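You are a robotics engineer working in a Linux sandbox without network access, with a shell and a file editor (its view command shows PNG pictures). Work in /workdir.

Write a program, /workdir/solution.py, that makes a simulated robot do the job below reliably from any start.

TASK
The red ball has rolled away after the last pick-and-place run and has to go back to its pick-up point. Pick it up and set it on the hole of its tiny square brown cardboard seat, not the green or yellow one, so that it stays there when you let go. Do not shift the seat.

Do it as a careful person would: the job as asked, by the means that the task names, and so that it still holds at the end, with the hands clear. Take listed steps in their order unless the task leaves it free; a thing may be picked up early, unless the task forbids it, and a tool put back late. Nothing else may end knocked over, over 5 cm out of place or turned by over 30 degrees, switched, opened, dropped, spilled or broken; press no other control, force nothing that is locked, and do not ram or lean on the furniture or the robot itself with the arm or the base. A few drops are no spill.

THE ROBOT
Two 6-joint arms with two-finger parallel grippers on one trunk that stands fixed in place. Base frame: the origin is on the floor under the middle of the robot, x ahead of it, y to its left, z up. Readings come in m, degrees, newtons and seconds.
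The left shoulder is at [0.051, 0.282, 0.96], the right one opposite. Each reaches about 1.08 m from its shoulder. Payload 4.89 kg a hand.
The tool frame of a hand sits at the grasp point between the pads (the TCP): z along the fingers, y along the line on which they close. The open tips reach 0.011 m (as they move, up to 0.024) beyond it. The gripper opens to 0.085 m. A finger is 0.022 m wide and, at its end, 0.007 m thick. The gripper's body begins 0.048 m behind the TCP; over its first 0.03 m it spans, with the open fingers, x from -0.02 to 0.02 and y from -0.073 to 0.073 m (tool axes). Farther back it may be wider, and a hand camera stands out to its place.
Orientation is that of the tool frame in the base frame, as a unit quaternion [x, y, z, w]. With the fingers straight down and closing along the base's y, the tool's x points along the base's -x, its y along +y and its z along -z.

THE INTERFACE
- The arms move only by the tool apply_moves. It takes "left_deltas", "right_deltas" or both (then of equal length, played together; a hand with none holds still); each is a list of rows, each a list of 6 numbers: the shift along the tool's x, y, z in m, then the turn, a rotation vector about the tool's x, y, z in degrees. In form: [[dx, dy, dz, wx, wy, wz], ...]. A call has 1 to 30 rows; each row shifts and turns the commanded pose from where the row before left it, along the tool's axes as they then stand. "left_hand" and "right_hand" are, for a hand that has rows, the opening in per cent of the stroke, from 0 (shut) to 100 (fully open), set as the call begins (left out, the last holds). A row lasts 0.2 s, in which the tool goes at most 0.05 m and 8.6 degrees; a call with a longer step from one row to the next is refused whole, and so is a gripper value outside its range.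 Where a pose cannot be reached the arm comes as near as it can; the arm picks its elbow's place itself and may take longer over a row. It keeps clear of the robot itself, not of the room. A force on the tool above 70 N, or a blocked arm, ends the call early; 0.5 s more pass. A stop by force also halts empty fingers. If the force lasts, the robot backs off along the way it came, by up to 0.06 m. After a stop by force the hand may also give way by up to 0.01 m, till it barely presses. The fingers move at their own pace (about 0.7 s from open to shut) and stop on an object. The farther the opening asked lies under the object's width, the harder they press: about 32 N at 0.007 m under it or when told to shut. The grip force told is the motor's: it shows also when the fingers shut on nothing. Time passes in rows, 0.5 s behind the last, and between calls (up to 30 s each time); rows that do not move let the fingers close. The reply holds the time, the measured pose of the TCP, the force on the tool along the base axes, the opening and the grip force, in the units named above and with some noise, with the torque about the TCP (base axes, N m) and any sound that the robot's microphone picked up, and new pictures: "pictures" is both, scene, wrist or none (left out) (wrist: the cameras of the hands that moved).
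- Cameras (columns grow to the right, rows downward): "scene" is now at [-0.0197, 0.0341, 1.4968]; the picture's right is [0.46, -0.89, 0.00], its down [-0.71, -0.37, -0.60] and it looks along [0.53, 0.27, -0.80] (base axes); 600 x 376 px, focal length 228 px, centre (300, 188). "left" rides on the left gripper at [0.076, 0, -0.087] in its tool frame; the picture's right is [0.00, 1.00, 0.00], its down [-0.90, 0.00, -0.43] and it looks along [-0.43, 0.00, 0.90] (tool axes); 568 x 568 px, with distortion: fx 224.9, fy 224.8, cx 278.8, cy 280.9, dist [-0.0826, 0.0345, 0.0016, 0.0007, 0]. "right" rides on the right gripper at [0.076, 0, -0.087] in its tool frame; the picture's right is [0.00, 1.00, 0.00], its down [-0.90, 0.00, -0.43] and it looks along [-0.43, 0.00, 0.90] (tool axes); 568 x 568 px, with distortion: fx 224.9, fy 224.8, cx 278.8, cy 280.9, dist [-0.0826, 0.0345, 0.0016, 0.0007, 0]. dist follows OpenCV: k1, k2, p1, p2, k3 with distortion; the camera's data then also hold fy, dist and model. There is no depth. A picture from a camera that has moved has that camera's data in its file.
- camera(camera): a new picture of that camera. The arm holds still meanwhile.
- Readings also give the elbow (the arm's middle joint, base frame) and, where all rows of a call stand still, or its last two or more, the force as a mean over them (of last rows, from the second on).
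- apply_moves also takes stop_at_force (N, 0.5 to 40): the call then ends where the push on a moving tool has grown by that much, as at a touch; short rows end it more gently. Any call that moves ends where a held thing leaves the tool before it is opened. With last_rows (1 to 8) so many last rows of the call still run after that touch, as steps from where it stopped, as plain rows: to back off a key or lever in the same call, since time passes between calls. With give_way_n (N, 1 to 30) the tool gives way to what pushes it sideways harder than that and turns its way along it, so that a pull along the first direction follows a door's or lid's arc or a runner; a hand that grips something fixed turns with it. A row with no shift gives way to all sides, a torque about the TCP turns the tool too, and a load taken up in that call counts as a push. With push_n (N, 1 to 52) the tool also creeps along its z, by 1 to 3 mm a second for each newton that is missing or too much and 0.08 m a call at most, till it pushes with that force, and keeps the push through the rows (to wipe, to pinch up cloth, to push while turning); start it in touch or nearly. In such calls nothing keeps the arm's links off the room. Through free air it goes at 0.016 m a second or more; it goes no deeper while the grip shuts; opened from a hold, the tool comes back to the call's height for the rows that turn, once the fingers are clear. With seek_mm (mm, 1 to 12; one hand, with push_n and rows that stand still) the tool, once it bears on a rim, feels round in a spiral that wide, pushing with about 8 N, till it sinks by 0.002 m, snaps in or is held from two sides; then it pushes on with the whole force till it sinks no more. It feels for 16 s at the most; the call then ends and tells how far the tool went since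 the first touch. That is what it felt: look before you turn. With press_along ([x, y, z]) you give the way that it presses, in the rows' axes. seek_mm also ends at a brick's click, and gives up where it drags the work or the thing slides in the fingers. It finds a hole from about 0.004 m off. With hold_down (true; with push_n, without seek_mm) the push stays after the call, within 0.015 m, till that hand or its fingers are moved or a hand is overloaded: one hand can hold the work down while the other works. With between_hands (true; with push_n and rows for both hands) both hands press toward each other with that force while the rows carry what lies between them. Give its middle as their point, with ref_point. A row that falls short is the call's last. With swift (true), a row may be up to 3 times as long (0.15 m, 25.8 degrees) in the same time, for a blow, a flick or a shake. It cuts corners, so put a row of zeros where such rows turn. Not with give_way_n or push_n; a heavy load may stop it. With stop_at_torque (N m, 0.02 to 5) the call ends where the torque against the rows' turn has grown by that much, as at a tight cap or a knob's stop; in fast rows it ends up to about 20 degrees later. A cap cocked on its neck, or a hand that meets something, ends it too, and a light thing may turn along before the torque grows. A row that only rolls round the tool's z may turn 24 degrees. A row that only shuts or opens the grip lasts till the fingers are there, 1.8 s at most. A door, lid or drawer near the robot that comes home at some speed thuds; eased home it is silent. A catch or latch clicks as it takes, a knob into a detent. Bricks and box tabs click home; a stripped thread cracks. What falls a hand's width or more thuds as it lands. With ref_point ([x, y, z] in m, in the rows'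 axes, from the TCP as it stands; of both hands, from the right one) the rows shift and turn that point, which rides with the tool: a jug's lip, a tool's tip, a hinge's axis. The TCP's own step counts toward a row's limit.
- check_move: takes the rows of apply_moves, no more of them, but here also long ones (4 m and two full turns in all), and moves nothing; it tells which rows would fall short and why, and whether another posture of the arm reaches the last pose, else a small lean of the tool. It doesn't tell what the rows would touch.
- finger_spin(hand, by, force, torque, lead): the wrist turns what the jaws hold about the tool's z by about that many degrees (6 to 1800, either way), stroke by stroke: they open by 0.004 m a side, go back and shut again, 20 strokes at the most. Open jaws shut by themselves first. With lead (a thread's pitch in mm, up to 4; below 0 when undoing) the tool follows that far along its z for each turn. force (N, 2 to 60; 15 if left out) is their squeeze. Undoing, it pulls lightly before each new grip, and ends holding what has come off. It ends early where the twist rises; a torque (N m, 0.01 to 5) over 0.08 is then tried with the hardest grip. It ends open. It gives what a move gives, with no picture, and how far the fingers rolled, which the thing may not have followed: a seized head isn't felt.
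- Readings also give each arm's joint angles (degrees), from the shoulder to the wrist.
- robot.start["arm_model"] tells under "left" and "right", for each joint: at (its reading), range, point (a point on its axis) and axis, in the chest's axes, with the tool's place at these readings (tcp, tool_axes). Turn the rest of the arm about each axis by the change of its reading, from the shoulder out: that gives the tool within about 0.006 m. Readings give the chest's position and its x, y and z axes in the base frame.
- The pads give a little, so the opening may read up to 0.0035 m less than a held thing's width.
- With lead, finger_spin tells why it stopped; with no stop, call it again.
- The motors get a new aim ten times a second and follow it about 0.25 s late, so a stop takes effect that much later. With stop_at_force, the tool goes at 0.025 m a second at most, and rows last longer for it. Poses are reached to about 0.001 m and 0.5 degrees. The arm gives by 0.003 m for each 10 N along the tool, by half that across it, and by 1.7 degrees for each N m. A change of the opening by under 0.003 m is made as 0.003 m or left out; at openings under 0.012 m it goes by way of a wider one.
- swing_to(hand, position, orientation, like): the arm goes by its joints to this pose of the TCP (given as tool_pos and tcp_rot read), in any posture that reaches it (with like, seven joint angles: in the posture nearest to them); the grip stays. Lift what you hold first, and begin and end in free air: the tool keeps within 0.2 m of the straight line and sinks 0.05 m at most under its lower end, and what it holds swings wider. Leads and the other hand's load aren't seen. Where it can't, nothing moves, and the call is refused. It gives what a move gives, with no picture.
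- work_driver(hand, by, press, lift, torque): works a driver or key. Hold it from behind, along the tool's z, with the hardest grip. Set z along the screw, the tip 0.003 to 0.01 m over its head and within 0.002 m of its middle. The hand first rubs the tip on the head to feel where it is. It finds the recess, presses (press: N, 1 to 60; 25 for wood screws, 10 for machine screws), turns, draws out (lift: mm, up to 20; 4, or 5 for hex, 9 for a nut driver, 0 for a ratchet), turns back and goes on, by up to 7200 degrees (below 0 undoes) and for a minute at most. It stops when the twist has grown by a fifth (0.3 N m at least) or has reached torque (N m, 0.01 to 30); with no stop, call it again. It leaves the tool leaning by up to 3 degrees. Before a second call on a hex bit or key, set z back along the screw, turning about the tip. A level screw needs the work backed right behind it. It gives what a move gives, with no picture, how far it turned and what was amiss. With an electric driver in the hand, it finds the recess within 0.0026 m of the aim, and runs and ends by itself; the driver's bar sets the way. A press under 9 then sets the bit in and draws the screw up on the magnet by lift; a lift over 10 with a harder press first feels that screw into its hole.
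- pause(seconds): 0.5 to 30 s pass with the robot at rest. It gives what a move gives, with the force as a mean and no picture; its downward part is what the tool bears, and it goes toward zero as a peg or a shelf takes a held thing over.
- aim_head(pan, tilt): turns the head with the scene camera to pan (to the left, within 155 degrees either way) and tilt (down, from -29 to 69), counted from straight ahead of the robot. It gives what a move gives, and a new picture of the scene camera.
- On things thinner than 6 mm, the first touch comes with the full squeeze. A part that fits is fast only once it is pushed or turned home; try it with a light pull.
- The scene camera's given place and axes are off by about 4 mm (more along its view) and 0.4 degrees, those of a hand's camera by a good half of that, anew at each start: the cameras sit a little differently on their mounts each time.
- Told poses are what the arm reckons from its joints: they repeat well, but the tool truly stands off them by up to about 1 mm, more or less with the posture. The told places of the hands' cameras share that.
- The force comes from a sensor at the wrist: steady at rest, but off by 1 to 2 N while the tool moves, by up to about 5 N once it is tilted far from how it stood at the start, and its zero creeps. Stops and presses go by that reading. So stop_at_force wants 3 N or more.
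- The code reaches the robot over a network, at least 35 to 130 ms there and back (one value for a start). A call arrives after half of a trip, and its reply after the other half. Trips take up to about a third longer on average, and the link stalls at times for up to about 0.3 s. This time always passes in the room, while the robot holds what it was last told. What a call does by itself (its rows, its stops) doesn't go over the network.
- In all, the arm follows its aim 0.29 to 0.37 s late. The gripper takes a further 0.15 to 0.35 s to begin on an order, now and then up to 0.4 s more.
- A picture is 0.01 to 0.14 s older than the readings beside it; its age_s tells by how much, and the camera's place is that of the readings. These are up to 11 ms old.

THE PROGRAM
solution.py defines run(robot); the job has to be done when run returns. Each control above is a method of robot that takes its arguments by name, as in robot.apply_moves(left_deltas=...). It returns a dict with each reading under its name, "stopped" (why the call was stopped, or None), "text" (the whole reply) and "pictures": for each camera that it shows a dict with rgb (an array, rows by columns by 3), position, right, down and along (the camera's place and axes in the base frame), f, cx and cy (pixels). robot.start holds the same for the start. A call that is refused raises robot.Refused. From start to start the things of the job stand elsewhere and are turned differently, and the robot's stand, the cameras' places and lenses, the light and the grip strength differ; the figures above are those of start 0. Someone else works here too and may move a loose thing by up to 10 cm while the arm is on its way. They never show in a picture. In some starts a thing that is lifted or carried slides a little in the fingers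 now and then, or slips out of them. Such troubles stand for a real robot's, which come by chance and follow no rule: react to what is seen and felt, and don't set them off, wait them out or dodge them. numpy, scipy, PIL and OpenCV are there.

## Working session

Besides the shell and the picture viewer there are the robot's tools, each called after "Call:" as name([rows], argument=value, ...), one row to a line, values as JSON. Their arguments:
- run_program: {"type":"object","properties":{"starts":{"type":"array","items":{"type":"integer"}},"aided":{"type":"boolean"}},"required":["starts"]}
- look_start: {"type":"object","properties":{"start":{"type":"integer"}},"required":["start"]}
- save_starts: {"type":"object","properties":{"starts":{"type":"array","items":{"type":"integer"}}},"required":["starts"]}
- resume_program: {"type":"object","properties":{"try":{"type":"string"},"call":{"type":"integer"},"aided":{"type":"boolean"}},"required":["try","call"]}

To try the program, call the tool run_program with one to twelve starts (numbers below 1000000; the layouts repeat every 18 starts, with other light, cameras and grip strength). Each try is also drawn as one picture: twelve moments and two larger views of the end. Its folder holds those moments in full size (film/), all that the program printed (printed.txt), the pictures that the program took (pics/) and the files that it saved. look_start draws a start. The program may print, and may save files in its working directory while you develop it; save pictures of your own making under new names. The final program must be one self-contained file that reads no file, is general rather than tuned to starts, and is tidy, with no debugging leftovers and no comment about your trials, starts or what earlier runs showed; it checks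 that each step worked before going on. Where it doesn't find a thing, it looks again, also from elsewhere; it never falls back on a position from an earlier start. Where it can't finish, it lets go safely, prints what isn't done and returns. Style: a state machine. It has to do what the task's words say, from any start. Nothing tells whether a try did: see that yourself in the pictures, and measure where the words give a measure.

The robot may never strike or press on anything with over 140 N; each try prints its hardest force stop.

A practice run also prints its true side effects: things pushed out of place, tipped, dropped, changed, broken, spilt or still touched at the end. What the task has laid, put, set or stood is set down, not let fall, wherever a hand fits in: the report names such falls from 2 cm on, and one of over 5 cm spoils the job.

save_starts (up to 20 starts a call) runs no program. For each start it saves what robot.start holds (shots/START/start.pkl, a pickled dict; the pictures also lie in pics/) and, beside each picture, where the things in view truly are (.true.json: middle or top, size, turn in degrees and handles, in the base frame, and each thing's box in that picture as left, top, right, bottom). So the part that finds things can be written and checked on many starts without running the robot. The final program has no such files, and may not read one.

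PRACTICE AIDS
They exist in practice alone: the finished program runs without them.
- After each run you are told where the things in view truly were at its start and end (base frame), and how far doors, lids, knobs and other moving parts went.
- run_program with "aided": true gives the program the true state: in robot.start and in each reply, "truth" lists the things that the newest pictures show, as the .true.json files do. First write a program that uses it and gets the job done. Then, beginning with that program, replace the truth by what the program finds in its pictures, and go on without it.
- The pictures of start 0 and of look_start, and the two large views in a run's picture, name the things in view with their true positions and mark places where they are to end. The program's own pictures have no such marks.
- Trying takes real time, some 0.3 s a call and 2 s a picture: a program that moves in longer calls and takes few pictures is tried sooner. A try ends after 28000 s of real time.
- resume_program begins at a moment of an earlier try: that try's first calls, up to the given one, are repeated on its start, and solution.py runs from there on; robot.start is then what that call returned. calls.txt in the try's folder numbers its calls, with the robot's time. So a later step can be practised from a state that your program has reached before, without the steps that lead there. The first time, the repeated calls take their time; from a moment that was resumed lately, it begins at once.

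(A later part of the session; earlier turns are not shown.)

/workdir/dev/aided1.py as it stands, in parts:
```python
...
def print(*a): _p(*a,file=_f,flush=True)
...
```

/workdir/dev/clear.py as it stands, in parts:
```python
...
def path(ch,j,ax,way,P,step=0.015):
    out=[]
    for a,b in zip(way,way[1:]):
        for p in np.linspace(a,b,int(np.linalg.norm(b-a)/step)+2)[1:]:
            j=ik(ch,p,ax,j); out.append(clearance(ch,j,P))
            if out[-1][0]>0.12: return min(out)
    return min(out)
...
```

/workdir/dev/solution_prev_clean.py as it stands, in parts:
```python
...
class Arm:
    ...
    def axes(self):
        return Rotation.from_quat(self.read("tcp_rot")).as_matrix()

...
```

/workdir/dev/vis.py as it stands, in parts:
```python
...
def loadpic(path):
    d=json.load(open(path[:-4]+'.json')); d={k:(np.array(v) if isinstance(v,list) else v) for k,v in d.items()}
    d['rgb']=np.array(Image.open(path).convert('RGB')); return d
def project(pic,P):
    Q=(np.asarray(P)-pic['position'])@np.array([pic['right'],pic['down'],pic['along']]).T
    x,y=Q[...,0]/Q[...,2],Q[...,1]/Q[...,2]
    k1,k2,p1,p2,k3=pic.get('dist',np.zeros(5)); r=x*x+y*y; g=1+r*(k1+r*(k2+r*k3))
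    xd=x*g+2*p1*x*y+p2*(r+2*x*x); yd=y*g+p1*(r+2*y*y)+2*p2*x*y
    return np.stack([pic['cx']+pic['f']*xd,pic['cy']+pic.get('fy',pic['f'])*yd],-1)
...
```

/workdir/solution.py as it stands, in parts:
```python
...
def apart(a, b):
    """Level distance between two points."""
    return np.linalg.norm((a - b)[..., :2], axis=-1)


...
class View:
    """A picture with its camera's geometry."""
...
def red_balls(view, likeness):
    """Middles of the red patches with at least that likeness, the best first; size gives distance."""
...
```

Call:
run_program(starts=[409,410,411,412,413,414,415,416,417])

```text
start 409: the program ran to its end; ended at 75 s after 44 calls; force stops 0; side effects: none; picture: runs/020_start409/film.png
truly, at the start (base frame, m): red ball middle [0.561, -0.021, 0.766], turned -138.0 degrees; brown ball seat top [0.966, -0.044, 0.757], turned -48.0 degrees; lamp shade middle [0.676, 0.346, 1.127], turned to -0.0 degrees (shut 0.0, open -35.0); computer mouse middle [0.76, -0.275, 0.766], turned -98.0 degrees; right mouse button middle [0.782, -0.291, 0.774], slid to -0.0 (shut 0.0, open 0.001); mouse wheel middle [0.786, -0.278, 0.773], turned to 0.0 degrees (shut 0.0, open 360.0); left mouse button middle [0.786, -0.265, 0.774], slid to -0.0 (shut 0.0, open 0.001); white power cable middle [0.81, 0.229, 0.753]; cardboard chute middle [0.705, -0.106, 0.792], turned -90.0 degrees; marker pen middle [0.81, 0.4, 0.759], turned -20.0 degrees; three-pin coupler middle [0.914, 0.16, 0.751], turned -50.0 degrees; cross screwdriver middle [0.665, 0.52, 0.765], turned -87.0 degrees; cardboard sheet middle [0.833, -0.028, 0.751], turned -92.0 degrees; duct tape roll middle [0.832, -0.094, 0.777], turned -90.0 degrees; three-pin plug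 middle [0.922, 0.151, 0.751], turned 40.0 degrees; white power plug middle [0.934, 0.164, 0.763], turned -125.0 degrees
truly, at the end (base frame, m): red ball middle [0.966, -0.044, 0.773], turned -153.0 degrees; brown ball seat top [0.966, -0.044, 0.757], turned -48.0 degrees; duct tape roll middle [0.832, -0.094, 0.777], turned -90.0 degrees; cardboard chute middle [0.705, -0.106, 0.792], turned -90.0 degrees; cardboard sheet middle [0.833, -0.028, 0.751], turned -92.0 degrees; binder clip jaw middle [0.955, -0.096, 0.761], turned to -0.0 degrees (shut 0.0, open 28.0); white card middle [0.947, -0.093, 0.753], turned -144.0 degrees; binder clip middle [0.954, -0.096, 0.76], turned -70.0 degrees; brown ball seat middle [0.966, -0.044, 0.755], turned -48.0 degrees; upper clip handle middle [0.983, -0.086, 0.759], turned to -0.0 degrees (shut 0.0, open 145.0); lower clip handle middle [0.983, -0.086, 0.754], turned to 0.0 degrees (shut 0.0, open 176.0); monitor screen middle [1.089, -0.056, 0.95], turned to -0.0 degrees (shut 0.0, open 16.0); left mouse button middle [0.786, -0.265, 0.774], slid to -0.0 (shut 0.0, open 0.001); brown jumper wire middle [1.017, 0.11, 0.809]; red jumper wire middle [1.018, 0.113, 0.809]; red jumper wire middle [1.016, 0.085, 0.783]
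truly, parts that move: lamp shade turns from 0 (shut) to -35 (open) degrees: -0 at the start, -0 to -0 on the way, -0 at the end; right mouse button slides from 0 (shut) to 1 (open) mm: -0 at the start, -0 to -0 on the way, -0 at the end; mouse wheel turns from 0 (shut) to 360 (open) degrees: 0 at the start, 0 to 0 on the way, 0 at the end; left mouse button slides from 0 (shut) to 1 (open) mm: -0 at the start, -0 to -0 on the way, -0 at the end; binder clip jaw turns from 0 (shut) to 28 (open) degrees: -0 at the start, -0 to -0 on the way, -0 at the end; upper clip handle turns from 0 (shut) to 145 (open) degrees: 0 at the start, 0 to 0 on the way, -0 at the end; lower clip handle turns from 0 (shut) to 176 (open) degrees: 0 at the start, 0 to 0 on the way, 0 at the end; monitor screen turns from 0 (shut) to 16 (open) degrees: -0 at the start, -0 to -0 on the way, -0 at the end
Done: the red ball rests on the hole of its seat.

start 410: the program ran to its end; ended at 75 s after 43 calls; force stops 0; side effects: none; picture: runs/020_start410/film.png
truly, at the start (base frame, m): red ball middle [0.619, -0.1, 0.766], turned 78.0 degrees; brown ball seat top [0.966, -0.044, 0.757], turned -48.0 degrees; lamp shade middle [0.676, 0.346, 1.127], turned to -0.0 degrees (shut 0.0, open -35.0); right mouse button middle [0.782, -0.291, 0.774], slid to -0.0 (shut 0.0, open 0.001); computer mouse middle [0.76, -0.275, 0.766], turned -98.0 degrees; mouse wheel middle [0.786, -0.278, 0.773], turned to 0.0 degrees (shut 0.0, open 360.0); left mouse button middle [0.786, -0.265, 0.774], slid to -0.0 (shut 0.0, open 0.001); cardboard chute middle [0.705, -0.106, 0.792], turned -90.0 degrees; white power cable middle [0.81, 0.229, 0.753]; lamp arm middle [0.843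, 0.441, 1.189], turned to -0.0 degrees (shut 0.0, open 30.0); cross screwdriver middle [0.665, 0.52, 0.765], turned -87.0 degrees; marker pen middle [0.81, 0.4, 0.759], turned -20.0 degrees; duct tape roll middle [0.832, -0.094, 0.777], turned -90.0 degrees
truly, at the end (base frame, m): red ball middle [0.966, -0.044, 0.773], turned 71.0 degrees; brown ball seat top [0.966, -0.044, 0.757], turned -48.0 degrees; duct tape roll middle [0.832, -0.094, 0.777], turned -90.0 degrees; cardboard chute middle [0.705, -0.106, 0.792], turned -90.0 degrees; cardboard sheet middle [0.833, -0.028, 0.751], turned -92.0 degrees; binder clip jaw middle [0.955, -0.096, 0.761], turned to -0.0 degrees (shut 0.0, open 28.0); binder clip middle [0.954, -0.096, 0.76], turned -70.0 degrees; white card middle [0.947, -0.093, 0.753], turned -144.0 degrees; brown ball seat middle [0.966, -0.044, 0.755], turned -48.0 degrees; upper clip handle middle [0.983, -0.086, 0.759], turned to -0.0 degrees (shut 0.0, open 145.0); lower clip handle middle [0.983, -0.086, 0.754], turned to 0.0 degrees (shut 0.0, open 176.0); left mouse button middle [0.786, -0.265, 0.774], slid to -0.0 (shut 0.0, open 0.001); monitor screen middle [1.089, -0.056, 0.95], turned to -0.0 degrees (shut 0.0, open 16.0); mouse wheel middle [0.786, -0.278, 0.773], turned to 0.0 degrees (shut 0.0, open 360.0); computer mouse middle [0.76, -0.275, 0.766], turned -98.0 degrees; right mouse button middle [0.782, -0.291, 0.774], slid to -0.0 (shut 0.0, open 0.001)
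truly, parts that move: lamp shade turns from 0 (shut) to -35 (open) degrees: -0 at the start, -0 to -0 on the way, -0 at the end; right mouse button slides from 0 (shut) to 1 (open) mm: -0 at the start, -0 to -0 on the way, -0 at the end; mouse wheel turns from 0 (shut) to 360 (open) degrees: 0 at the start, 0 to 0 on the way, 0 at the end; left mouse button slides from 0 (shut) to 1 (open) mm: -0 at the start, -0 to -0 on the way, -0 at the end; lamp arm turns from 0 (shut) to 30 (open) degrees: -0 at the start, -0 to -0 on the way, -0 at the end; binder clip jaw turns from 0 (shut) to 28 (open) degrees: -0 at the start, -0 to -0 on the way, -0 at the end; upper clip handle turns from 0 (shut) to 145 (open) degrees: 0 at the start, 0 to 0 on the way, -0 at the end; lower clip handle turns from 0 (shut) to 176 (open) degrees: 0 at the start, 0 to 0 on the way, 0 at the end
Done: the red ball rests on the hole of its seat.

start 411: the program ran to its end; ended at 78 s after 47 calls; force stops 0; side effects: none; picture: runs/020_start411/film.png
truly, at the start (base frame, m): red ball middle [0.523, -0.062, 0.766], turned 142.0 degrees; brown ball seat top [0.916, 0.006, 0.757], turned -48.0 degrees; lamp shade middle [0.626, 0.396, 1.127], turned to -0.0 degrees (shut 0.0, open -35.0); white power cable middle [0.76, 0.279, 0.753]; right mouse button middle [0.732, -0.241, 0.774], slid to -0.0 (shut 0.0, open 0.001); mouse wheel middle [0.736, -0.228, 0.773], turned to 0.0 degrees (shut 0.0, open 360.0); computer mouse middle [0.71, -0.225, 0.766], turned -98.0 degrees; cardboard chute middle [0.655, -0.056, 0.792], turned -90.0 degrees; left mouse button middle [0.736, -0.215, 0.774], slid to -0.0 (shut 0.0, open 0.001); cardboard sheet middle [0.783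, 0.023, 0.751], turned -92.0 degrees; three-pin coupler middle [0.864, 0.21, 0.751], turned -50.0 degrees; three-pin plug middle [0.872, 0.201, 0.751], turned 40.0 degrees; white power plug middle [0.884, 0.214, 0.763], turned -125.0 degrees; duct tape roll middle [0.782, -0.044, 0.777], turned -90.0 degrees; marker pen middle [0.76, 0.45, 0.759], turned -20.0 degrees; controller board middle [0.927, 0.205, 0.768], turned -35.0 degrees
truly, at the end (base frame, m): red ball middle [0.916, 0.005, 0.773], turned 131.0 degrees; brown ball seat top [0.916, 0.005, 0.757], turned -48.0 degrees; duct tape roll middle [0.782, -0.044, 0.777], turned -90.0 degrees; cardboard chute middle [0.655, -0.056, 0.792], turned -90.0 degrees; cardboard sheet middle [0.783, 0.023, 0.751], turned -92.0 degrees; binder clip jaw middle [0.905, -0.046, 0.761], turned to -0.0 degrees (shut 0.0, open 28.0); binder clip middle [0.904, -0.046, 0.76], turned -70.0 degrees; white card middle [0.897, -0.043, 0.753], turned -144.0 degrees; lamp shade middle [0.626, 0.396, 1.127], turned to -0.0 degrees (shut 0.0, open -35.0); brown ball seat middle [0.916, 0.005, 0.755], turned -48.0 degrees; upper clip handle middle [0.933, -0.036, 0.759], turned to -0.0 degrees (shut 0.0, open 145.0); lower clip handle middle [0.933, -0.036, 0.754], turned to 0.0 degrees (shut 0.0, open 176.0); left mouse button middle [0.736, -0.215, 0.774], slid to -0.0 (shut 0.0, open 0.001); monitor screen middle [1.039, -0.006, 0.95], turned to -0.0 degrees (shut 0.0, open 16.0); mouse wheel middle [0.736, -0.228, 0.773], turned to 0.0 degrees (shut 0.0, open 360.0); computer mouse middle [0.71, -0.225, 0.766], turned -98.0 degrees
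truly, parts that move: lamp shade turns from 0 (shut) to -35 (open) degrees: -0 at the start, -0 to -0 on the way, -0 at the end; right mouse button slides from 0 (shut) to 1 (open) mm: -0 at the start, -0 to -0 on the way, -0 at the end; mouse wheel turns from 0 (shut) to 360 (open) degrees: 0 at the start, 0 to 0 on the way, 0 at the end; left mouse button slides from 0 (shut) to 1 (open) mm: -0 at the start, -0 to -0 on the way, -0 at the end; binder clip jaw turns from 0 (shut) to 28 (open) degrees: -0 at the start, -0 to -0 on the way, -0 at the end; upper clip handle turns from 0 (shut) to 145 (open) degrees: 0 at the start, 0 to 0 on the way, -0 at the end; lower clip handle turns from 0 (shut) to 176 (open) degrees: 0 at the start, 0 to 0 on the way, 0 at the end; monitor screen turns from 0 (shut) to 16 (open) degrees: -0 at the start, -0 to -0 on the way, -0 at the end
Done: the red ball rests on the hole of its seat.

start 412: the program ran to its end; ended at 76 s after 44 calls; force stops 0; side effects: none; picture: runs/020_start412/film.png
truly, at the start (base frame, m): red ball middle [0.565, 0.037, 0.766], turned 162.0 degrees; brown ball seat top [0.966, 0.056, 0.757], turned -48.0 degrees; lamp shade middle [0.676, 0.446, 1.127], turned to -0.0 degrees (shut 0.0, open -35.0); computer mouse middle [0.76, -0.175, 0.766], turned -98.0 degrees; right mouse button middle [0.782, -0.191, 0.774], slid to -0.0 (shut 0.0, open 0.001); mouse wheel middle [0.786, -0.178, 0.773], turned to 0.0 degrees (shut 0.0, open 360.0); left mouse button middle [0.786, -0.165, 0.774], slid to -0.0 (shut 0.0, open 0.001); cardboard chute middle [0.705, -0.006, 0.792], turned -90.0 degrees; white power cable middle [0.81, 0.329, 0.753]; duct tape roll middle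 [0.832, 0.006, 0.777], turned -90.0 degrees; cardboard sheet middle [0.833, 0.072, 0.751], turned -92.0 degrees
truly, at the end (base frame, m): red ball middle [0.966, 0.056, 0.773], turned 148.0 degrees; brown ball seat top [0.966, 0.056, 0.757], turned -48.0 degrees; duct tape roll middle [0.832, 0.006, 0.777], turned -90.0 degrees; cardboard chute middle [0.705, -0.006, 0.792], turned -90.0 degrees; cardboard sheet middle [0.833, 0.073, 0.751], turned -92.0 degrees; binder clip jaw middle [0.955, 0.004, 0.761], turned to -0.0 degrees (shut 0.0, open 28.0); white card middle [0.947, 0.007, 0.753], turned -144.0 degrees; binder clip middle [0.954, 0.004, 0.76], turned -70.0 degrees; brown ball seat middle [0.966, 0.056, 0.755], turned -48.0 degrees; upper clip handle middle [0.983, 0.014, 0.759], turned to -0.0 degrees (shut 0.0, open 145.0); lower clip handle middle [0.983, 0.014, 0.754], turned to 0.0 degrees (shut 0.0, open 176.0); monitor screen middle [1.09, 0.044, 0.95], turned to -0.0 degrees (shut 0.0, open 16.0); left mouse button middle [0.786, -0.165, 0.774], slid to -0.0 (shut 0.0, open 0.001); mouse wheel middle [0.786, -0.178, 0.773], turned to 0.0 degrees (shut 0.0, open 360.0); computer mouse middle [0.76, -0.175, 0.766], turned -98.0 degrees; right mouse button middle [0.782, -0.191, 0.774], slid to -0.0 (shut 0.0, open 0.001)
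truly, parts that move: lamp shade turns from 0 (shut) to -35 (open) degrees: -0 at the start, -0 to -0 on the way, -0 at the end; right mouse button slides from 0 (shut) to 1 (open) mm: -0 at the start, -0 to -0 on the way, -0 at the end; mouse wheel turns from 0 (shut) to 360 (open) degrees: 0 at the start, 0 to 0 on the way, 0 at the end; left mouse button slides from 0 (shut) to 1 (open) mm: -0 at the start, -0 to -0 on the way, -0 at the end; binder clip jaw turns from 0 (shut) to 28 (open) degrees: -0 at the start, -0 to -0 on the way, -0 at the end; upper clip handle turns from 0 (shut) to 145 (open) degrees: 0 at the start, 0 to 0 on the way, -0 at the end; lower clip handle turns from 0 (shut) to 176 (open) degrees: 0 at the start, 0 to 0 on the way, 0 at the end; monitor screen turns from 0 (shut) to 16 (open) degrees: -0 at the start, -0 to -0 on the way, -0 at the end
Done: the red ball rests on the hole of its seat.

start 413: the program ran to its end; ended at 76 s after 42 calls; force stops 0; side effects: none; picture: runs/020_start413/film.png
truly, at the start (base frame, m): red ball middle [0.564, 0.028, 0.766], turned 129.0 degrees; brown ball seat top [0.966, 0.056, 0.757], turned -48.0 degrees; lamp shade middle [0.676, 0.446, 1.127], turned to -0.0 degrees (shut 0.0, open -35.0); computer mouse middle [0.76, -0.175, 0.766], turned -98.0 degrees; right mouse button middle [0.782, -0.191, 0.774], slid to -0.0 (shut 0.0, open 0.001); mouse wheel middle [0.786, -0.178, 0.773], turned to 0.0 degrees (shut 0.0, open 360.0); left mouse button middle [0.786, -0.165, 0.774], slid to -0.0 (shut 0.0, open 0.001); cardboard chute middle [0.705, -0.006, 0.792], turned -90.0 degrees; white power cable middle [0.81, 0.329, 0.753]; duct tape roll middle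 [0.832, 0.006, 0.777], turned -90.0 degrees; cross screwdriver middle [0.665, 0.62, 0.765], turned -87.0 degrees; marker pen middle [0.81, 0.5, 0.759], turned -20.0 degrees
truly, at the end (base frame, m): red ball middle [0.966, 0.055, 0.773], turned 116.0 degrees; brown ball seat top [0.966, 0.055, 0.757], turned -48.0 degrees; duct tape roll middle [0.832, 0.006, 0.777], turned -90.0 degrees; cardboard chute middle [0.705, -0.006, 0.792], turned -90.0 degrees; cardboard sheet middle [0.833, 0.072, 0.751], turned -92.0 degrees; binder clip jaw middle [0.955, 0.004, 0.761], turned to -0.0 degrees (shut 0.0, open 28.0); white card middle [0.947, 0.007, 0.753], turned -144.0 degrees; binder clip middle [0.954, 0.004, 0.76], turned -70.0 degrees; brown ball seat middle [0.966, 0.055, 0.755], turned -48.0 degrees; upper clip handle middle [0.983, 0.014, 0.759], turned to -0.0 degrees (shut 0.0, open 145.0); lower clip handle middle [0.983, 0.014, 0.754], turned to 0.0 degrees (shut 0.0, open 176.0); monitor screen middle [1.09, 0.044, 0.95], turned to -0.0 degrees (shut 0.0, open 16.0); left mouse button middle [0.786, -0.165, 0.774], slid to -0.0 (shut 0.0, open 0.001); mouse wheel middle [0.786, -0.178, 0.773], turned to 0.0 degrees (shut 0.0, open 360.0); computer mouse middle [0.76, -0.175, 0.766], turned -98.0 degrees; right mouse button middle [0.782, -0.191, 0.774], slid to -0.0 (shut 0.0, open 0.001)
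truly, parts that move: lamp shade turns from 0 (shut) to -35 (open) degrees: -0 at the start, -0 to -0 on the way, -0 at the end; right mouse button slides from 0 (shut) to 1 (open) mm: -0 at the start, -0 to -0 on the way, -0 at the end; mouse wheel turns from 0 (shut) to 360 (open) degrees: 0 at the start, 0 to 0 on the way, 0 at the end; left mouse button slides from 0 (shut) to 1 (open) mm: -0 at the start, -0 to -0 on the way, -0 at the end; binder clip jaw turns from 0 (shut) to 28 (open) degrees: -0 at the start, -0 to -0 on the way, -0 at the end; upper clip handle turns from 0 (shut) to 145 (open) degrees: 0 at the start, 0 to 0 on the way, -0 at the end; lower clip handle turns from 0 (shut) to 176 (open) degrees: 0 at the start, 0 to 0 on the way, 0 at the end; monitor screen turns from 0 (shut) to 16 (open) degrees: -0 at the start, -0 to -0 on the way, -0 at the end
Done: the red ball rests on the hole of its seat.

start 414: the program ran to its end; ended at 72 s after 42 calls; force stops 0; side effects: none; picture: runs/020_start414/film.png
truly, at the start (base frame, m): red ball middle [0.577, -0.007, 0.766], turned -15.0 degrees; brown ball seat top [0.916, 0.056, 0.757], turned -48.0 degrees; lamp shade middle [0.626, 0.446, 1.127], turned to -0.0 degrees (shut 0.0, open -35.0); computer mouse middle [0.71, -0.175, 0.766], turned -98.0 degrees; right mouse button middle [0.732, -0.191, 0.774], slid to -0.0 (shut 0.0, open 0.001); left mouse button middle [0.736, -0.165, 0.774], slid to -0.0 (shut 0.0, open 0.001); mouse wheel middle [0.736, -0.178, 0.773], turned to 0.0 degrees (shut 0.0, open 360.0); cardboard chute middle [0.655, -0.006, 0.792], turned -90.0 degrees; duct tape roll middle [0.782, 0.006, 0.777], turned -90.0 degrees;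 white power cable middle [0.76, 0.329, 0.753]; cardboard sheet middle [0.783, 0.073, 0.751], turned -92.0 degrees; marker pen middle [0.76, 0.5, 0.759], turned -20.0 degrees; mouse receiver plug middle [0.95, -0.125, 0.767], turned -22.0 degrees; lamp arm middle [0.793, 0.541, 1.189], turned to -0.0 degrees (shut 0.0, open 30.0); three-pin coupler middle [0.864, 0.26, 0.751], turned -50.0 degrees; binder clip middle [0.904, 0.004, 0.76], turned -70.0 degrees
truly, at the end (base frame, m): red ball middle [0.916, 0.055, 0.773], turned -24.0 degrees; brown ball seat top [0.916, 0.055, 0.757], turned -48.0 degrees; duct tape roll middle [0.782, 0.006, 0.777], turned -90.0 degrees; cardboard chute middle [0.655, -0.006, 0.792], turned -90.0 degrees; cardboard sheet middle [0.783, 0.072, 0.751], turned -92.0 degrees; binder clip jaw middle [0.905, 0.004, 0.761], turned to -0.0 degrees (shut 0.0, open 28.0); binder clip middle [0.904, 0.004, 0.76], turned -70.0 degrees; white card middle [0.897, 0.007, 0.753], turned -144.0 degrees; brown ball seat middle [0.916, 0.055, 0.755], turned -48.0 degrees; upper clip handle middle [0.933, 0.014, 0.759], turned to -0.0 degrees (shut 0.0, open 145.0); lamp shade middle [0.626, 0.446, 1.127], turned to -0.0 degrees (shut 0.0, open -35.0); left mouse button middle [0.736, -0.165, 0.774], slid to -0.0 (shut 0.0, open 0.001); lower clip handle middle [0.933, 0.014, 0.754], turned to 0.0 degrees (shut 0.0, open 176.0); monitor screen middle [1.04, 0.044, 0.95], turned to -0.0 degrees (shut 0.0, open 16.0); mouse wheel middle [0.736, -0.178, 0.773], turned to 0.0 degrees (shut 0.0, open 360.0); computer mouse middle [0.71, -0.175, 0.766], turned -98.0 degrees
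truly, parts that move: lamp shade turns from 0 (shut) to -35 (open) degrees: -0 at the start, -0 to -0 on the way, -0 at the end; right mouse button slides from 0 (shut) to 1 (open) mm: -0 at the start, -0 to -0 on the way, -0 at the end; left mouse button slides from 0 (shut) to 1 (open) mm: -0 at the start, -0 to -0 on the way, -0 at the end; mouse wheel turns from 0 (shut) to 360 (open) degrees: 0 at the start, 0 to 0 on the way, 0 at the end; lamp arm turns from 0 (shut) to 30 (open) degrees: -0 at the start, -0 to -0 on the way, -0 at the end; binder clip jaw turns from 0 (shut) to 28 (open) degrees: -0 at the start, -0 to -0 on the way, -0 at the end; upper clip handle turns from 0 (shut) to 145 (open) degrees: 0 at the start, 0 to 0 on the way, -0 at the end; lower clip handle turns from 0 (shut) to 176 (open) degrees: 0 at the start, 0 to 0 on the way, 0 at the end
Done: the red ball rests on the hole of its seat.

start 415: the program ran to its end; ended at 78 s after 44 calls; force stops 0; side effects: none; picture: runs/020_start415/film.png
truly, at the start (base frame, m): red ball middle [0.591, -0.004, 0.766], turned 10.0 degrees; brown ball seat top [0.916, -0.044, 0.757], turned -48.0 degrees; lamp shade middle [0.626, 0.346, 1.127], turned to -0.0 degrees (shut 0.0, open -35.0); cardboard chute middle [0.655, -0.106, 0.792], turned -90.0 degrees; computer mouse middle [0.71, -0.275, 0.766], turned -98.0 degrees; left mouse button middle [0.736, -0.265, 0.774], slid to -0.0 (shut 0.0, open 0.001); right mouse button middle [0.732, -0.291, 0.774], slid to -0.0 (shut 0.0, open 0.001); mouse wheel middle [0.736, -0.278, 0.773], turned to 0.0 degrees (shut 0.0, open 360.0); white power cable middle [0.76, 0.229, 0.753]; duct tape roll middle [0.782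, -0.094, 0.777], turned -90.0 degrees; cross screwdriver middle [0.615, 0.52, 0.765], turned -87.0 degrees; marker pen middle [0.76, 0.4, 0.759], turned -20.0 degrees; yellow ball middle [0.7, 0.52, 0.77], turned -90.0 degrees; yellow ball seat middle [0.7, 0.52, 0.752], turned -70.0 degrees; cardboard sheet middle [0.783, -0.027, 0.751], turned -92.0 degrees; lamp arm middle [0.793, 0.441, 1.189], turned to -0.0 degrees (shut 0.0, open 30.0)
truly, at the end (base frame, m): red ball middle [0.916, -0.045, 0.773], turned -5.0 degrees; brown ball seat top [0.916, -0.045, 0.757], turned -48.0 degrees; duct tape roll middle [0.782, -0.094, 0.777], turned -90.0 degrees; cardboard chute middle [0.655, -0.106, 0.792], turned -90.0 degrees; cardboard sheet middle [0.783, -0.028, 0.751], turned -92.0 degrees; lamp shade middle [0.626, 0.346, 1.127], turned to -0.0 degrees (shut 0.0, open -35.0); binder clip jaw middle [0.905, -0.096, 0.761], turned to -0.0 degrees (shut 0.0, open 28.0); white card middle [0.897, -0.093, 0.753], turned -144.0 degrees; binder clip middle [0.904, -0.096, 0.76], turned -70.0 degrees; brown ball seat middle [0.916, -0.045, 0.755], turned -48.0 degrees; upper clip handle middle [0.933, -0.086, 0.759], turned to -0.0 degrees (shut 0.0, open 145.0); lower clip handle middle [0.933, -0.086, 0.754], turned to 0.1 degrees (shut 0.0, open 176.0); monitor screen middle [1.039, -0.056, 0.95], turned to -0.0 degrees (shut 0.0, open 16.0); brown jumper wire middle [0.967, 0.11, 0.809]; red jumper wire middle [0.968, 0.114, 0.809]; red jumper wire middle [0.966, 0.085, 0.783]
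truly, parts that move: lamp shade turns from 0 (shut) to -35 (open) degrees: -0 at the start, -0 to -0 on the way, -0 at the end; left mouse button slides from 0 (shut) to 1 (open) mm: -0 at the start, -0 to -0 on the way, -0 at the end; right mouse button slides from 0 (shut) to 1 (open) mm: -0 at the start, -0 to -0 on the way, -0 at the end; mouse wheel turns from 0 (shut) to 360 (open) degrees: 0 at the start, 0 to 0 on the way, 0 at the end; lamp arm turns from 0 (shut) to 30 (open) degrees: -0 at the start, -0 to -0 on the way, -0 at the end; binder clip jaw turns from 0 (shut) to 28 (open) degrees: -0 at the start, -0 to -0 on the way, -0 at the end; upper clip handle turns from 0 (shut) to 145 (open) degrees: 0 at the start, 0 to 0 on the way, -0 at the end; lower clip handle turns from 0 (shut) to 176 (open) degrees: 0 at the start, 0 to 0.1 on the way, 0.1 at the end
Done: the red ball rests on the hole of its seat.

start 416: the program ran to its end; ended at 83 s after 46 calls; force stops 0; side effects: none; picture: runs/020_start416/film.png
truly, at the start (base frame, m): red ball middle [0.669, 0.049, 0.766], turned -149.0 degrees; brown ball seat top [1.016, 0.056, 0.757], turned -48.0 degrees; lamp shade middle [0.726, 0.446, 1.127], turned to -0.0 degrees (shut 0.0, open -35.0); computer mouse middle [0.81, -0.175, 0.766], turned -98.0 degrees; right mouse button middle [0.832, -0.191, 0.774], slid to -0.0 (shut 0.0, open 0.001); mouse wheel middle [0.836, -0.178, 0.773], turned to 0.0 degrees (shut 0.0, open 360.0); left mouse button middle [0.836, -0.165, 0.774], slid to -0.0 (shut 0.0, open 0.001); cardboard chute middle [0.755, -0.006, 0.792], turned -90.0 degrees; white power cable middle [0.86, 0.329, 0.753]; duct tape roll middle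 [0.882, 0.006, 0.777], turned -90.0 degrees; marker pen middle [0.86, 0.5, 0.759], turned -20.0 degrees; three-pin coupler middle [0.964, 0.26, 0.751], turned -50.0 degrees; white power plug middle [0.984, 0.264, 0.763], turned -125.0 degrees; three-pin plug middle [0.972, 0.251, 0.751], turned 40.0 degrees; lamp arm middle [0.893, 0.541, 1.189], turned to -0.0 degrees (shut 0.0, open 30.0); cardboard sheet middle [0.883, 0.072, 0.751], turned -92.0 degrees
truly, at the end (base frame, m): red ball middle [1.016, 0.056, 0.773], turned -140.0 degrees; brown ball seat top [1.016, 0.056, 0.757], turned -48.0 degrees; duct tape roll middle [0.882, 0.006, 0.777], turned -90.0 degrees; cardboard chute middle [0.755, -0.006, 0.792], turned -90.0 degrees; cardboard sheet middle [0.883, 0.072, 0.751], turned -92.0 degrees; binder clip jaw middle [1.005, 0.004, 0.761], turned to -0.0 degrees (shut 0.0, open 28.0); white card middle [0.997, 0.007, 0.753], turned -144.0 degrees; binder clip middle [1.004, 0.004, 0.76], turned -70.0 degrees; brown ball seat middle [1.016, 0.056, 0.755], turned -48.0 degrees; upper clip handle middle [1.033, 0.014, 0.759], turned to -0.0 degrees (shut 0.0, open 145.0); lower clip handle middle [1.033, 0.014, 0.754], turned to 0.0 degrees (shut 0.0, open 176.0); monitor screen middle [1.14, 0.044, 0.95], turned to -0.0 degrees (shut 0.0, open 16.0); left mouse button middle [0.836, -0.165, 0.774], slid to -0.0 (shut 0.0, open 0.001); mouse wheel middle [0.836, -0.178, 0.773], turned to 0.0 degrees (shut 0.0, open 360.0); computer mouse middle [0.81, -0.175, 0.766], turned -98.0 degrees; brown jumper wire middle [1.068, 0.21, 0.809]
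truly, parts that move: lamp shade turns from 0 (shut) to -35 (open) degrees: -0 at the start, -0 to -0 on the way, -0 at the end; right mouse button slides from 0 (shut) to 1 (open) mm: -0 at the start, -0 to -0 on the way, -0 at the end; mouse wheel turns from 0 (shut) to 360 (open) degrees: 0 at the start, 0 to 0 on the way, 0 at the end; left mouse button slides from 0 (shut) to 1 (open) mm: -0 at the start, -0 to -0 on the way, -0 at the end; lamp arm turns from 0 (shut) to 30 (open) degrees: -0 at the start, -0 to -0 on the way, -0 at the end; binder clip jaw turns from 0 (shut) to 28 (open) degrees: -0 at the start, -0 to -0 on the way, -0 at the end; upper clip handle turns from 0 (shut) to 145 (open) degrees: 0 at the start, 0 to 0 on the way, -0 at the end; lower clip handle turns from 0 (shut) to 176 (open) degrees: 0 at the start, 0 to 0 on the way, 0 at the end
Done: the red ball rests on the hole of its seat.

start 417: the program ran to its end; ended at 70 s after 42 calls; force stops 0; side effects: none; picture: runs/020_start417/film.png
truly, at the start (base frame, m): red ball middle [0.717, -0.152, 0.766], turned -122.0 degrees; brown ball seat top [1.066, -0.094, 0.757], turned -48.0 degrees; computer mouse middle [0.86, -0.325, 0.766], turned -98.0 degrees; right mouse button middle [0.882, -0.341, 0.774], slid to -0.0 (shut 0.0, open 0.001); lamp shade middle [0.776, 0.296, 1.127], turned to -0.0 degrees (shut 0.0, open -35.0); mouse wheel middle [0.886, -0.328, 0.773], turned to 0.0 degrees (shut 0.0, open 360.0); left mouse button middle [0.886, -0.315, 0.774], slid to -0.0 (shut 0.0, open 0.001); cardboard chute middle [0.805, -0.156, 0.792], turned -90.0 degrees; white power cable middle [0.91, 0.179, 0.753]; duct tape roll middle [0.932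, -0.144, 0.777], turned -90.0 degrees; cross screwdriver middle [0.765, 0.47, 0.765], turned -87.0 degrees; marker pen middle [0.91, 0.35, 0.759], turned -20.0 degrees
truly, at the end (base frame, m): red ball middle [1.066, -0.094, 0.773], turned -126.0 degrees; brown ball seat top [1.066, -0.094, 0.757], turned -48.0 degrees; duct tape roll middle [0.932, -0.144, 0.777], turned -90.0 degrees; cardboard chute middle [0.805, -0.156, 0.792], turned -90.0 degrees; cardboard sheet middle [0.933, -0.077, 0.751], turned -92.0 degrees; binder clip jaw middle [1.055, -0.146, 0.761], turned to -0.0 degrees (shut 0.0, open 28.0); binder clip middle [1.054, -0.146, 0.76], turned -70.0 degrees; white card middle [1.047, -0.143, 0.753], turned -144.0 degrees; brown ball seat middle [1.066, -0.094, 0.755], turned -48.0 degrees; upper clip handle middle [1.083, -0.135, 0.759], turned to -0.0 degrees (shut 0.0, open 145.0); lower clip handle middle [1.083, -0.135, 0.754], turned to 0.0 degrees (shut 0.0, open 176.0); left mouse button middle [0.886, -0.315, 0.774], slid to -0.0 (shut 0.0, open 0.001); mouse wheel middle [0.886, -0.328, 0.773], turned to 0.0 degrees (shut 0.0, open 360.0); monitor screen middle [1.189, -0.106, 0.95], turned to -0.0 degrees (shut 0.0, open 16.0); computer mouse middle [0.86, -0.325, 0.766], turned -98.0 degrees; right mouse button middle [0.882, -0.341, 0.774], slid to -0.0 (shut 0.0, open 0.001)
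truly, parts that move: right mouse button slides from 0 (shut) to 1 (open) mm: -0 at the start, -0 to -0 on the way, -0 at the end; lamp shade turns from 0 (shut) to -35 (open) degrees: -0 at the start, -0 to -0 on the way, -0 at the end; mouse wheel turns from 0 (shut) to 360 (open) degrees: 0 at the start, 0 to 0 on the way, 0 at the end; left mouse button slides from 0 (shut) to 1 (open) mm: -0 at the start, -0 to -0 on the way, -0 at the end; binder clip jaw turns from 0 (shut) to 28 (open) degrees: -0 at the start, -0 to -0 on the way, -0 at the end; upper clip handle turns from 0 (shut) to 145 (open) degrees: 0 at the start, 0 to 0 on the way, -0 at the end; lower clip handle turns from 0 (shut) to 176 (open) degrees: 0 at the start, 0 to 0 on the way, 0 at the end; monitor screen turns from 0 (shut) to 16 (open) degrees: -0 at the start, -0 to -0 on the way, -0 at the end
Done: the red ball rests on the hole of its seat.
```

```bash
cd /workdir && ls runs/020_start411/pics | head -60 | tr '\n' ' '; echo; cat runs/020_start411/calls.txt | tr '\n' ';'; echo
cat > /tmp/m.py <<'E'
import sys,glob; sys.path.insert(0,'dev')
import numpy as np, cv2, vis, core
ims=[]
for d in sorted(glob.glob('runs/019_*')+glob.glob('runs/020_*')):
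    ps=sorted(p for p in glob.glob(d+'/pics/*.png') if 'scene' not in p)
    pic=vis.loadpic(ps[-2]); v=core.View(pic)
    b=core.red_balls(v,0.4); b=min(b,key=lambda m:abs(m[2]-0.773)+core.apart(m,v.origin))
    q=vis.project(pic,b).astype(int).ravel(); im=cv2.resize(pic['rgb'][q[1]-45:q[1]+45,q[0]-45:q[0]+45],(200,200),interpolation=cv2.INTER_CUBIC).copy()
    cv2.putText(im,d[-3:],(4,16),0,0.55,(255,255,0),2); ims.append(im)
cv2.imwrite('/tmp/v.png',np.vstack([np.hstack(ims[i:i+6]) for i in (0,6,12)])[...,::-1])
E
python /tmp/m.py; cmp solution.py runs/020_start417/solution.py && echo same
```

```text
000_left.json 000_left.png 000_right.json 000_right.png 000_scene.json 000_scene.png 001_right.json 001_right.png 002_left.json 002_left.png 008_right.json 008_right.png 011_right.json 011_right.png 015_right.json 015_right.png 017_right.json 017_right.png 020_right.json 020_right.png 025_right.json 025_right.png 029_right.json 029_right.png 033_right.json 033_right.png 035_right.json 035_right.png 038_right.json 038_right.png 040_right.json 040_right.png 042_right.json 042_right.png 044_right.json 044_right.png 047_right.json 047_right.png 050_right.json 050_right.png 054_right.json 054_right.png 056_right.json 056_right.png 057_right.json 057_right.png 
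1 0.1 s camera;2 0.3 s camera;3 2.6 s apply_moves;4 4.7 s apply_moves;5 7.0 s apply_moves;6 11.7 s apply_moves;7 11.8 s camera;8 13.1 s apply_moves;9 13.2 s camera;10 18.1 s apply_moves;11 23.0 s apply_moves;12 23.1 s camera;13 26.3 s apply_moves;14 26.4 s camera;15 28.6 s apply_moves;16 28.6 s camera;17 35.5 s apply_moves;18 36.9 s apply_moves;19 38.0 s apply_moves;20 38.1 s camera;21 40.4 s apply_moves;22 42.7 s apply_moves;23 42.7 s camera;24 47.0 s apply_moves;25 49.9 s apply_moves;26 50.0 s camera;27 52.6 s apply_moves;28 52.7 s camera;29 56.3 s apply_moves;30 56.3 s camera;31 58.3 s apply_moves;32 58.3 s camera;33 59.4 s apply_moves;34 59.5 s camera;35 60.9 s apply_moves;36 61.0 s camera;37 66.8 s apply_moves;38 66.9 s camera;39 69.1 s apply_moves;40 71.0 s apply_moves;41 71.0 s camera;42 73.1 s apply_moves;43 75.2 s pause;44 75.2 s camera;45 77.7 s apply_moves;46 77.8 s camera;47 77.9 s camera;
same
```

View /tmp/v.png

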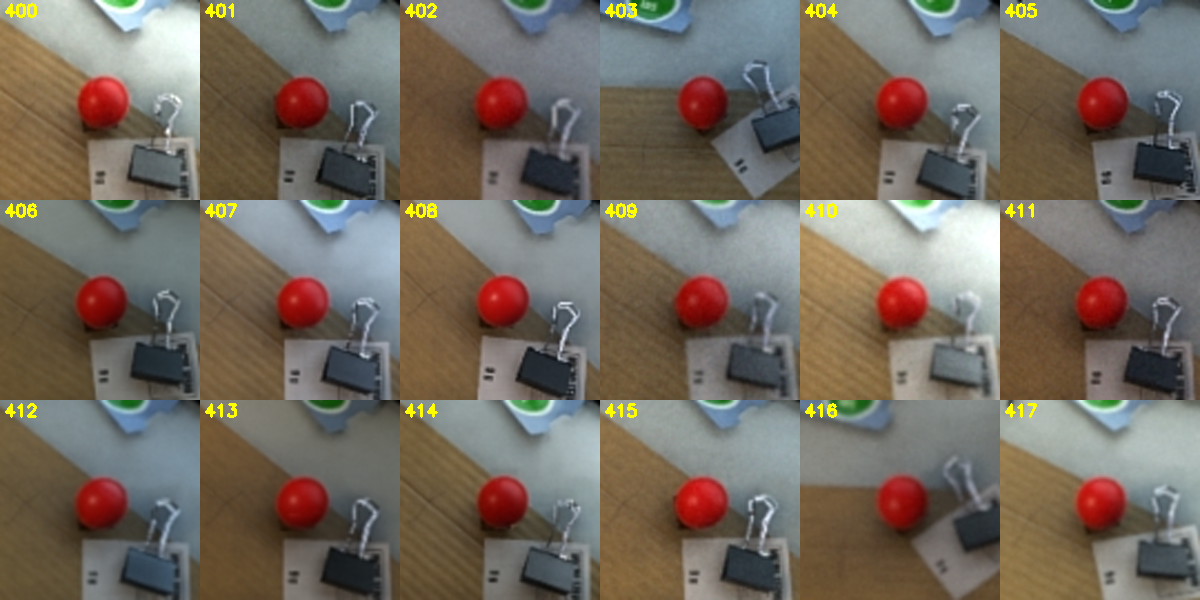

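```bash
cd /workdir && cat > dev/slide.py <<'E'
import sys,glob; sys.path.insert(0,'dev')
import numpy as np, vis, core
for d in sorted(sum((glob.glob(g) for g in sys.argv[1:]),[])):
    ps=sorted(p for p in glob.glob(d+'/pics/*.png') if 'scene' not in p)
    L=[]
    for p in ps[3:]:
        v=core.View(vis.loadpic(p)); b=core.red_balls(v,0.4)
        if not b: continue
        m=min(b,key=lambda m:np.linalg.norm(m-v.origin)); q=v.axes@(m-v.origin)
        L.append((m,q))
    # pictures from the last look before the grip to the last look before the release
    up=[i for i,(m,q) in enumerate(L) if m[2]>0.85 and q[2]<0.145]
    held=L[up[0]-1:-4]; q0=held[1][1]
    print(d[9:],len(held),'slide mm %.1f'%(1000*max(np.linalg.norm(q-q0) for m,q in held[1:])),end=' | ')
E
python dev/slide.py 'runs/019_*' 'runs/020_*'
```

```text
start400 7 slide mm 2.1 | start401 7 slide mm 4.3 | start402 7 slide mm 1.1 | start403 7 slide mm 3.5 | start404 7 slide mm 4.0 | start405 8 slide mm 1.7 | start406 7 slide mm 1.6 | start407 8 slide mm 2.1 | start408 7 slide mm 0.6 | start409 8 slide mm 1.2 | start410 7 slide mm 5.3 | start411 9 slide mm 2.1 | start412 8 slide mm 0.9 | start413 7 slide mm 3.3 | start414 7 slide mm 2.0 | start415 7 slide mm 0.6 | start416 7 slide mm 1.0 | start417 7 slide mm 1.7 | 
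```

Call:
run_program(starts=[7351,18244,52907,90013,123457,271828,314159,486210,577215,661803,802701,999331])

```text
start 7351: the program ran to its end; ended at 83 s after 48 calls; force stops 0; side effects: none; picture: runs/021_start7351/film.png
truly, at the start (base frame, m): red ball middle [0.667, 0.044, 0.766], turned 32.0 degrees; brown ball seat top [1.016, 0.056, 0.757], turned -48.0 degrees; lamp shade middle [0.726, 0.446, 1.127], turned to -0.0 degrees (shut 0.0, open -35.0); computer mouse middle [0.81, -0.175, 0.766], turned -98.0 degrees; right mouse button middle [0.832, -0.191, 0.774], slid to -0.0 (shut 0.0, open 0.001); mouse wheel middle [0.836, -0.178, 0.773], turned to 0.0 degrees (shut 0.0, open 360.0); left mouse button middle [0.836, -0.165, 0.774], slid to -0.0 (shut 0.0, open 0.001); cardboard chute middle [0.755, -0.006, 0.792], turned -90.0 degrees; duct tape roll middle [0.882, 0.006, 0.777], turned -90.0 degrees; white power cable middle [0.86, 0.329, 0.753]; marker pen middle [0.86, 0.5, 0.759], turned -20.0 degrees; cardboard sheet middle [0.883, 0.072, 0.751], turned -92.0 degrees; cross screwdriver middle [0.715, 0.62, 0.765], turned -87.0 degrees; mouse receiver plug middle [1.05, -0.125, 0.767], turned -22.0 degrees
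truly, at the end (base frame, m): red ball middle [1.016, 0.055, 0.773], turned 44.0 degrees; brown ball seat top [1.016, 0.055, 0.757], turned -48.0 degrees; duct tape roll middle [0.882, 0.006, 0.777], turned -90.0 degrees; cardboard chute middle [0.755, -0.006, 0.792], turned -90.0 degrees; cardboard sheet middle [0.883, 0.072, 0.751], turned -92.0 degrees; binder clip jaw middle [1.005, 0.004, 0.761], turned to -0.0 degrees (shut 0.0, open 28.0); white card middle [0.997, 0.007, 0.753], turned -144.0 degrees; binder clip middle [1.004, 0.004, 0.76], turned -70.0 degrees; brown ball seat middle [1.016, 0.055, 0.755], turned -48.0 degrees; upper clip handle middle [1.033, 0.014, 0.759], turned to -0.0 degrees (shut 0.0, open 145.0); lower clip handle middle [1.033, 0.014, 0.754], turned to 0.0 degrees (shut 0.0, open 176.0); monitor screen middle [1.14, 0.044, 0.95], turned to -0.0 degrees (shut 0.0, open 16.0); left mouse button middle [0.836, -0.165, 0.774], slid to -0.0 (shut 0.0, open 0.001); mouse wheel middle [0.836, -0.178, 0.773], turned to 0.0 degrees (shut 0.0, open 360.0); brown jumper wire middle [1.068, 0.21, 0.809]; red jumper wire middle [1.066, 0.185, 0.783]
truly, parts that move: lamp shade turns from 0 (shut) to -35 (open) degrees: -0 at the start, -0 to -0 on the way, -0 at the end; right mouse button slides from 0 (shut) to 1 (open) mm: -0 at the start, -0 to -0 on the way, -0 at the end; mouse wheel turns from 0 (shut) to 360 (open) degrees: 0 at the start, 0 to 0 on the way, 0 at the end; left mouse button slides from 0 (shut) to 1 (open) mm: -0 at the start, -0 to -0 on the way, -0 at the end; binder clip jaw turns from 0 (shut) to 28 (open) degrees: -0 at the start, -0 to -0 on the way, -0 at the end; upper clip handle turns from 0 (shut) to 145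 (open) degrees: 0 at the start, 0 to 0 on the way, -0 at the end; lower clip handle turns from 0 (shut) to 176 (open) degrees: 0 at the start, 0 to 0 on the way, 0 at the end; monitor screen turns from 0 (shut) to 16 (open) degrees: -0 at the start, -0 to -0 on the way, -0 at the end
Done: the red ball rests on the hole of its seat.

start 18244: the program ran to its end; ended at 71 s after 42 calls; force stops 0; side effects: none; picture: runs/021_start18244/film.png
truly, at the start (base frame, m): red ball middle [0.565, -0.131, 0.766], turned -166.0 degrees; brown ball seat top [0.966, -0.044, 0.757], turned -48.0 degrees; lamp shade middle [0.676, 0.346, 1.127], turned to -0.0 degrees (shut 0.0, open -35.0); white power cable middle [0.81, 0.229, 0.753]; computer mouse middle [0.76, -0.275, 0.766], turned -98.0 degrees; cardboard chute middle [0.705, -0.106, 0.792], turned -90.0 degrees; right mouse button middle [0.782, -0.291, 0.774], slid to -0.0 (shut 0.0, open 0.001); left mouse button middle [0.786, -0.265, 0.774], slid to -0.0 (shut 0.0, open 0.001); mouse wheel middle [0.786, -0.278, 0.773], turned to 0.0 degrees (shut 0.0, open 360.0); three-pin coupler middle [0.914, 0.16, 0.751], turned -50.0 degrees; cardboard sheet middle [0.833, -0.028, 0.751], turned -92.0 degrees; three-pin plug middle [0.922, 0.151, 0.751], turned 40.0 degrees; white power plug middle [0.934, 0.164, 0.763], turned -125.0 degrees; marker pen middle [0.81, 0.4, 0.759], turned -20.0 degrees; duct tape roll middle [0.832, -0.094, 0.777], turned -90.0 degrees; controller board middle [0.977, 0.155, 0.768], turned -35.0 degrees
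truly, at the end (base frame, m): red ball middle [0.966, -0.045, 0.773], turned -173.0 degrees; brown ball seat top [0.966, -0.045, 0.757], turned -48.0 degrees; duct tape roll middle [0.832, -0.094, 0.777], turned -90.0 degrees; cardboard chute middle [0.705, -0.106, 0.792], turned -90.0 degrees; cardboard sheet middle [0.833, -0.028, 0.751], turned -92.0 degrees; binder clip jaw middle [0.955, -0.096, 0.761], turned to -0.0 degrees (shut 0.0, open 28.0); binder clip middle [0.954, -0.096, 0.76], turned -70.0 degrees; white card middle [0.947, -0.093, 0.753], turned -144.0 degrees; brown ball seat middle [0.966, -0.045, 0.755], turned -48.0 degrees; upper clip handle middle [0.983, -0.086, 0.759], turned to -0.0 degrees (shut 0.0, open 145.0); left mouse button middle [0.786, -0.265, 0.774], slid to -0.0 (shut 0.0, open 0.001); lower clip handle middle [0.983, -0.086, 0.754], turned to 0.0 degrees (shut 0.0, open 176.0); mouse wheel middle [0.786, -0.278, 0.773], turned to 0.0 degrees (shut 0.0, open 360.0); monitor screen middle [1.089, -0.056, 0.95], turned to -0.0 degrees (shut 0.0, open 16.0); computer mouse middle [0.76, -0.275, 0.766], turned -98.0 degrees; right mouse button middle [0.782, -0.291, 0.774], slid to -0.0 (shut 0.0, open 0.001)
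truly, parts that move: lamp shade turns from 0 (shut) to -35 (open) degrees: -0 at the start, -0 to -0 on the way, -0 at the end; right mouse button slides from 0 (shut) to 1 (open) mm: -0 at the start, -0 to -0 on the way, -0 at the end; left mouse button slides from 0 (shut) to 1 (open) mm: -0 at the start, -0 to -0 on the way, -0 at the end; mouse wheel turns from 0 (shut) to 360 (open) degrees: 0 at the start, 0 to 0 on the way, 0 at the end; binder clip jaw turns from 0 (shut) to 28 (open) degrees: -0 at the start, -0 to -0 on the way, -0 at the end; upper clip handle turns from 0 (shut) to 145 (open) degrees: 0 at the start, 0 to 0 on the way, -0 at the end; lower clip handle turns from 0 (shut) to 176 (open) degrees: 0 at the start, 0 to 0 on the way, 0 at the end; monitor screen turns from 0 (shut) to 16 (open) degrees: -0 at the start, -0 to -0 on the way, -0 at the end
Done: the red ball rests on the hole of its seat.

start 52907: the program ran to its end; ended at 73 s after 45 calls; force stops 0; side effects: none; picture: runs/021_start52907/film.png
truly, at the start (base frame, m): red ball middle [0.476, 0.045, 0.766], turned -143.0 degrees; brown ball seat top [0.866, 0.006, 0.757], turned -48.0 degrees; lamp shade middle [0.576, 0.396, 1.127], turned to -0.0 degrees (shut 0.0, open -35.0); right mouse button middle [0.682, -0.241, 0.774], slid to -0.0 (shut 0.0, open 0.001); mouse wheel middle [0.686, -0.228, 0.773], turned to 0.0 degrees (shut 0.0, open 360.0); left mouse button middle [0.686, -0.215, 0.774], slid to -0.0 (shut 0.0, open 0.001); computer mouse middle [0.66, -0.225, 0.766], turned -98.0 degrees; white power cable middle [0.71, 0.279, 0.753]; cardboard chute middle [0.605, -0.056, 0.792], turned -90.0 degrees; lamp arm middle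 [0.743, 0.491, 1.189], turned to -0.0 degrees (shut 0.0, open 30.0); duct tape roll middle [0.732, -0.044, 0.777], turned -90.0 degrees; white power plug middle [0.834, 0.214, 0.763], turned -125.0 degrees; three-pin coupler middle [0.814, 0.21, 0.751], turned -50.0 degrees; three-pin plug middle [0.822, 0.201, 0.751], turned 40.0 degrees; mouse receiver plug middle [0.9, -0.175, 0.767], turned -22.0 degrees; marker pen middle [0.71, 0.45, 0.759], turned -20.0 degrees
truly, at the end (base frame, m): red ball middle [0.866, 0.006, 0.773], turned -163.0 degrees; brown ball seat top [0.866, 0.006, 0.757], turned -48.0 degrees; duct tape roll middle [0.732, -0.044, 0.777], turned -90.0 degrees; lamp shade middle [0.576, 0.396, 1.127], turned to -0.0 degrees (shut 0.0, open -35.0); cardboard chute middle [0.605, -0.056, 0.792], turned -90.0 degrees; cardboard sheet middle [0.733, 0.023, 0.751], turned -92.0 degrees; binder clip jaw middle [0.855, -0.046, 0.761], turned to -0.0 degrees (shut 0.0, open 28.0); white card middle [0.847, -0.043, 0.753], turned -144.0 degrees; binder clip middle [0.854, -0.046, 0.76], turned -70.0 degrees; brown ball seat middle [0.866, 0.006, 0.755], turned -48.0 degrees; upper clip handle middle [0.883, -0.036, 0.759], turned to -0.0 degrees (shut 0.0, open 145.0); lower clip handle middle [0.883, -0.036, 0.754], turned to 0.0 degrees (shut 0.0, open 176.0); monitor screen middle [0.989, -0.006, 0.95], turned to -0.0 degrees (shut 0.0, open 16.0); brown jumper wire middle [0.918, 0.16, 0.809]; red jumper wire middle [0.918, 0.164, 0.809]; red jumper wire middle [0.916, 0.135, 0.783]
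truly, parts that move: lamp shade turns from 0 (shut) to -35 (open) degrees: -0 at the start, -0 to -0 on the way, -0 at the end; right mouse button slides from 0 (shut) to 1 (open) mm: -0 at the start, -0 to -0 on the way, -0 at the end; mouse wheel turns from 0 (shut) to 360 (open) degrees: 0 at the start, 0 to 0 on the way, 0 at the end; left mouse button slides from 0 (shut) to 1 (open) mm: -0 at the start, -0 to -0 on the way, -0 at the end; lamp arm turns from 0 (shut) to 30 (open) degrees: -0 at the start, -0 to -0 on the way, -0 at the end; monitor power button slides from 0 (shut) to 2 (open) mm: -0 at the start, -0 to -0 on the way, -0 at the end; binder clip jaw turns from 0 (shut) to 28 (open) degrees: -0 at the start, -0 to -0 on the way, -0 at the end; upper clip handle turns from 0 (shut) to 145 (open) degrees: 0 at the start, 0 to 0 on the way, -0 at the end
Done: the red ball rests on the hole of its seat.

start 90013: the program ran to its end; ended at 68 s after 42 calls; force stops 0; side effects: none; picture: runs/021_start90013/film.png
truly, at the start (base frame, m): red ball middle [0.561, -0.021, 0.766], turned -138.0 degrees; brown ball seat top [0.966, -0.044, 0.757], turned -48.0 degrees; lamp shade middle [0.676, 0.346, 1.127], turned to -0.0 degrees (shut 0.0, open -35.0); right mouse button middle [0.782, -0.291, 0.774], slid to -0.0 (shut 0.0, open 0.001); computer mouse middle [0.76, -0.275, 0.766], turned -98.0 degrees; mouse wheel middle [0.786, -0.278, 0.773], turned to 0.0 degrees (shut 0.0, open 360.0); left mouse button middle [0.786, -0.265, 0.774], slid to -0.0 (shut 0.0, open 0.001); cardboard chute middle [0.705, -0.106, 0.792], turned -90.0 degrees; white power cable middle [0.81, 0.229, 0.753]; duct tape roll middle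 [0.832, -0.094, 0.777], turned -90.0 degrees; lamp arm middle [0.843, 0.441, 1.189], turned to -0.0 degrees (shut 0.0, open 30.0); marker pen middle [0.81, 0.4, 0.759], turned -20.0 degrees; cross screwdriver middle [0.665, 0.52, 0.765], turned -87.0 degrees
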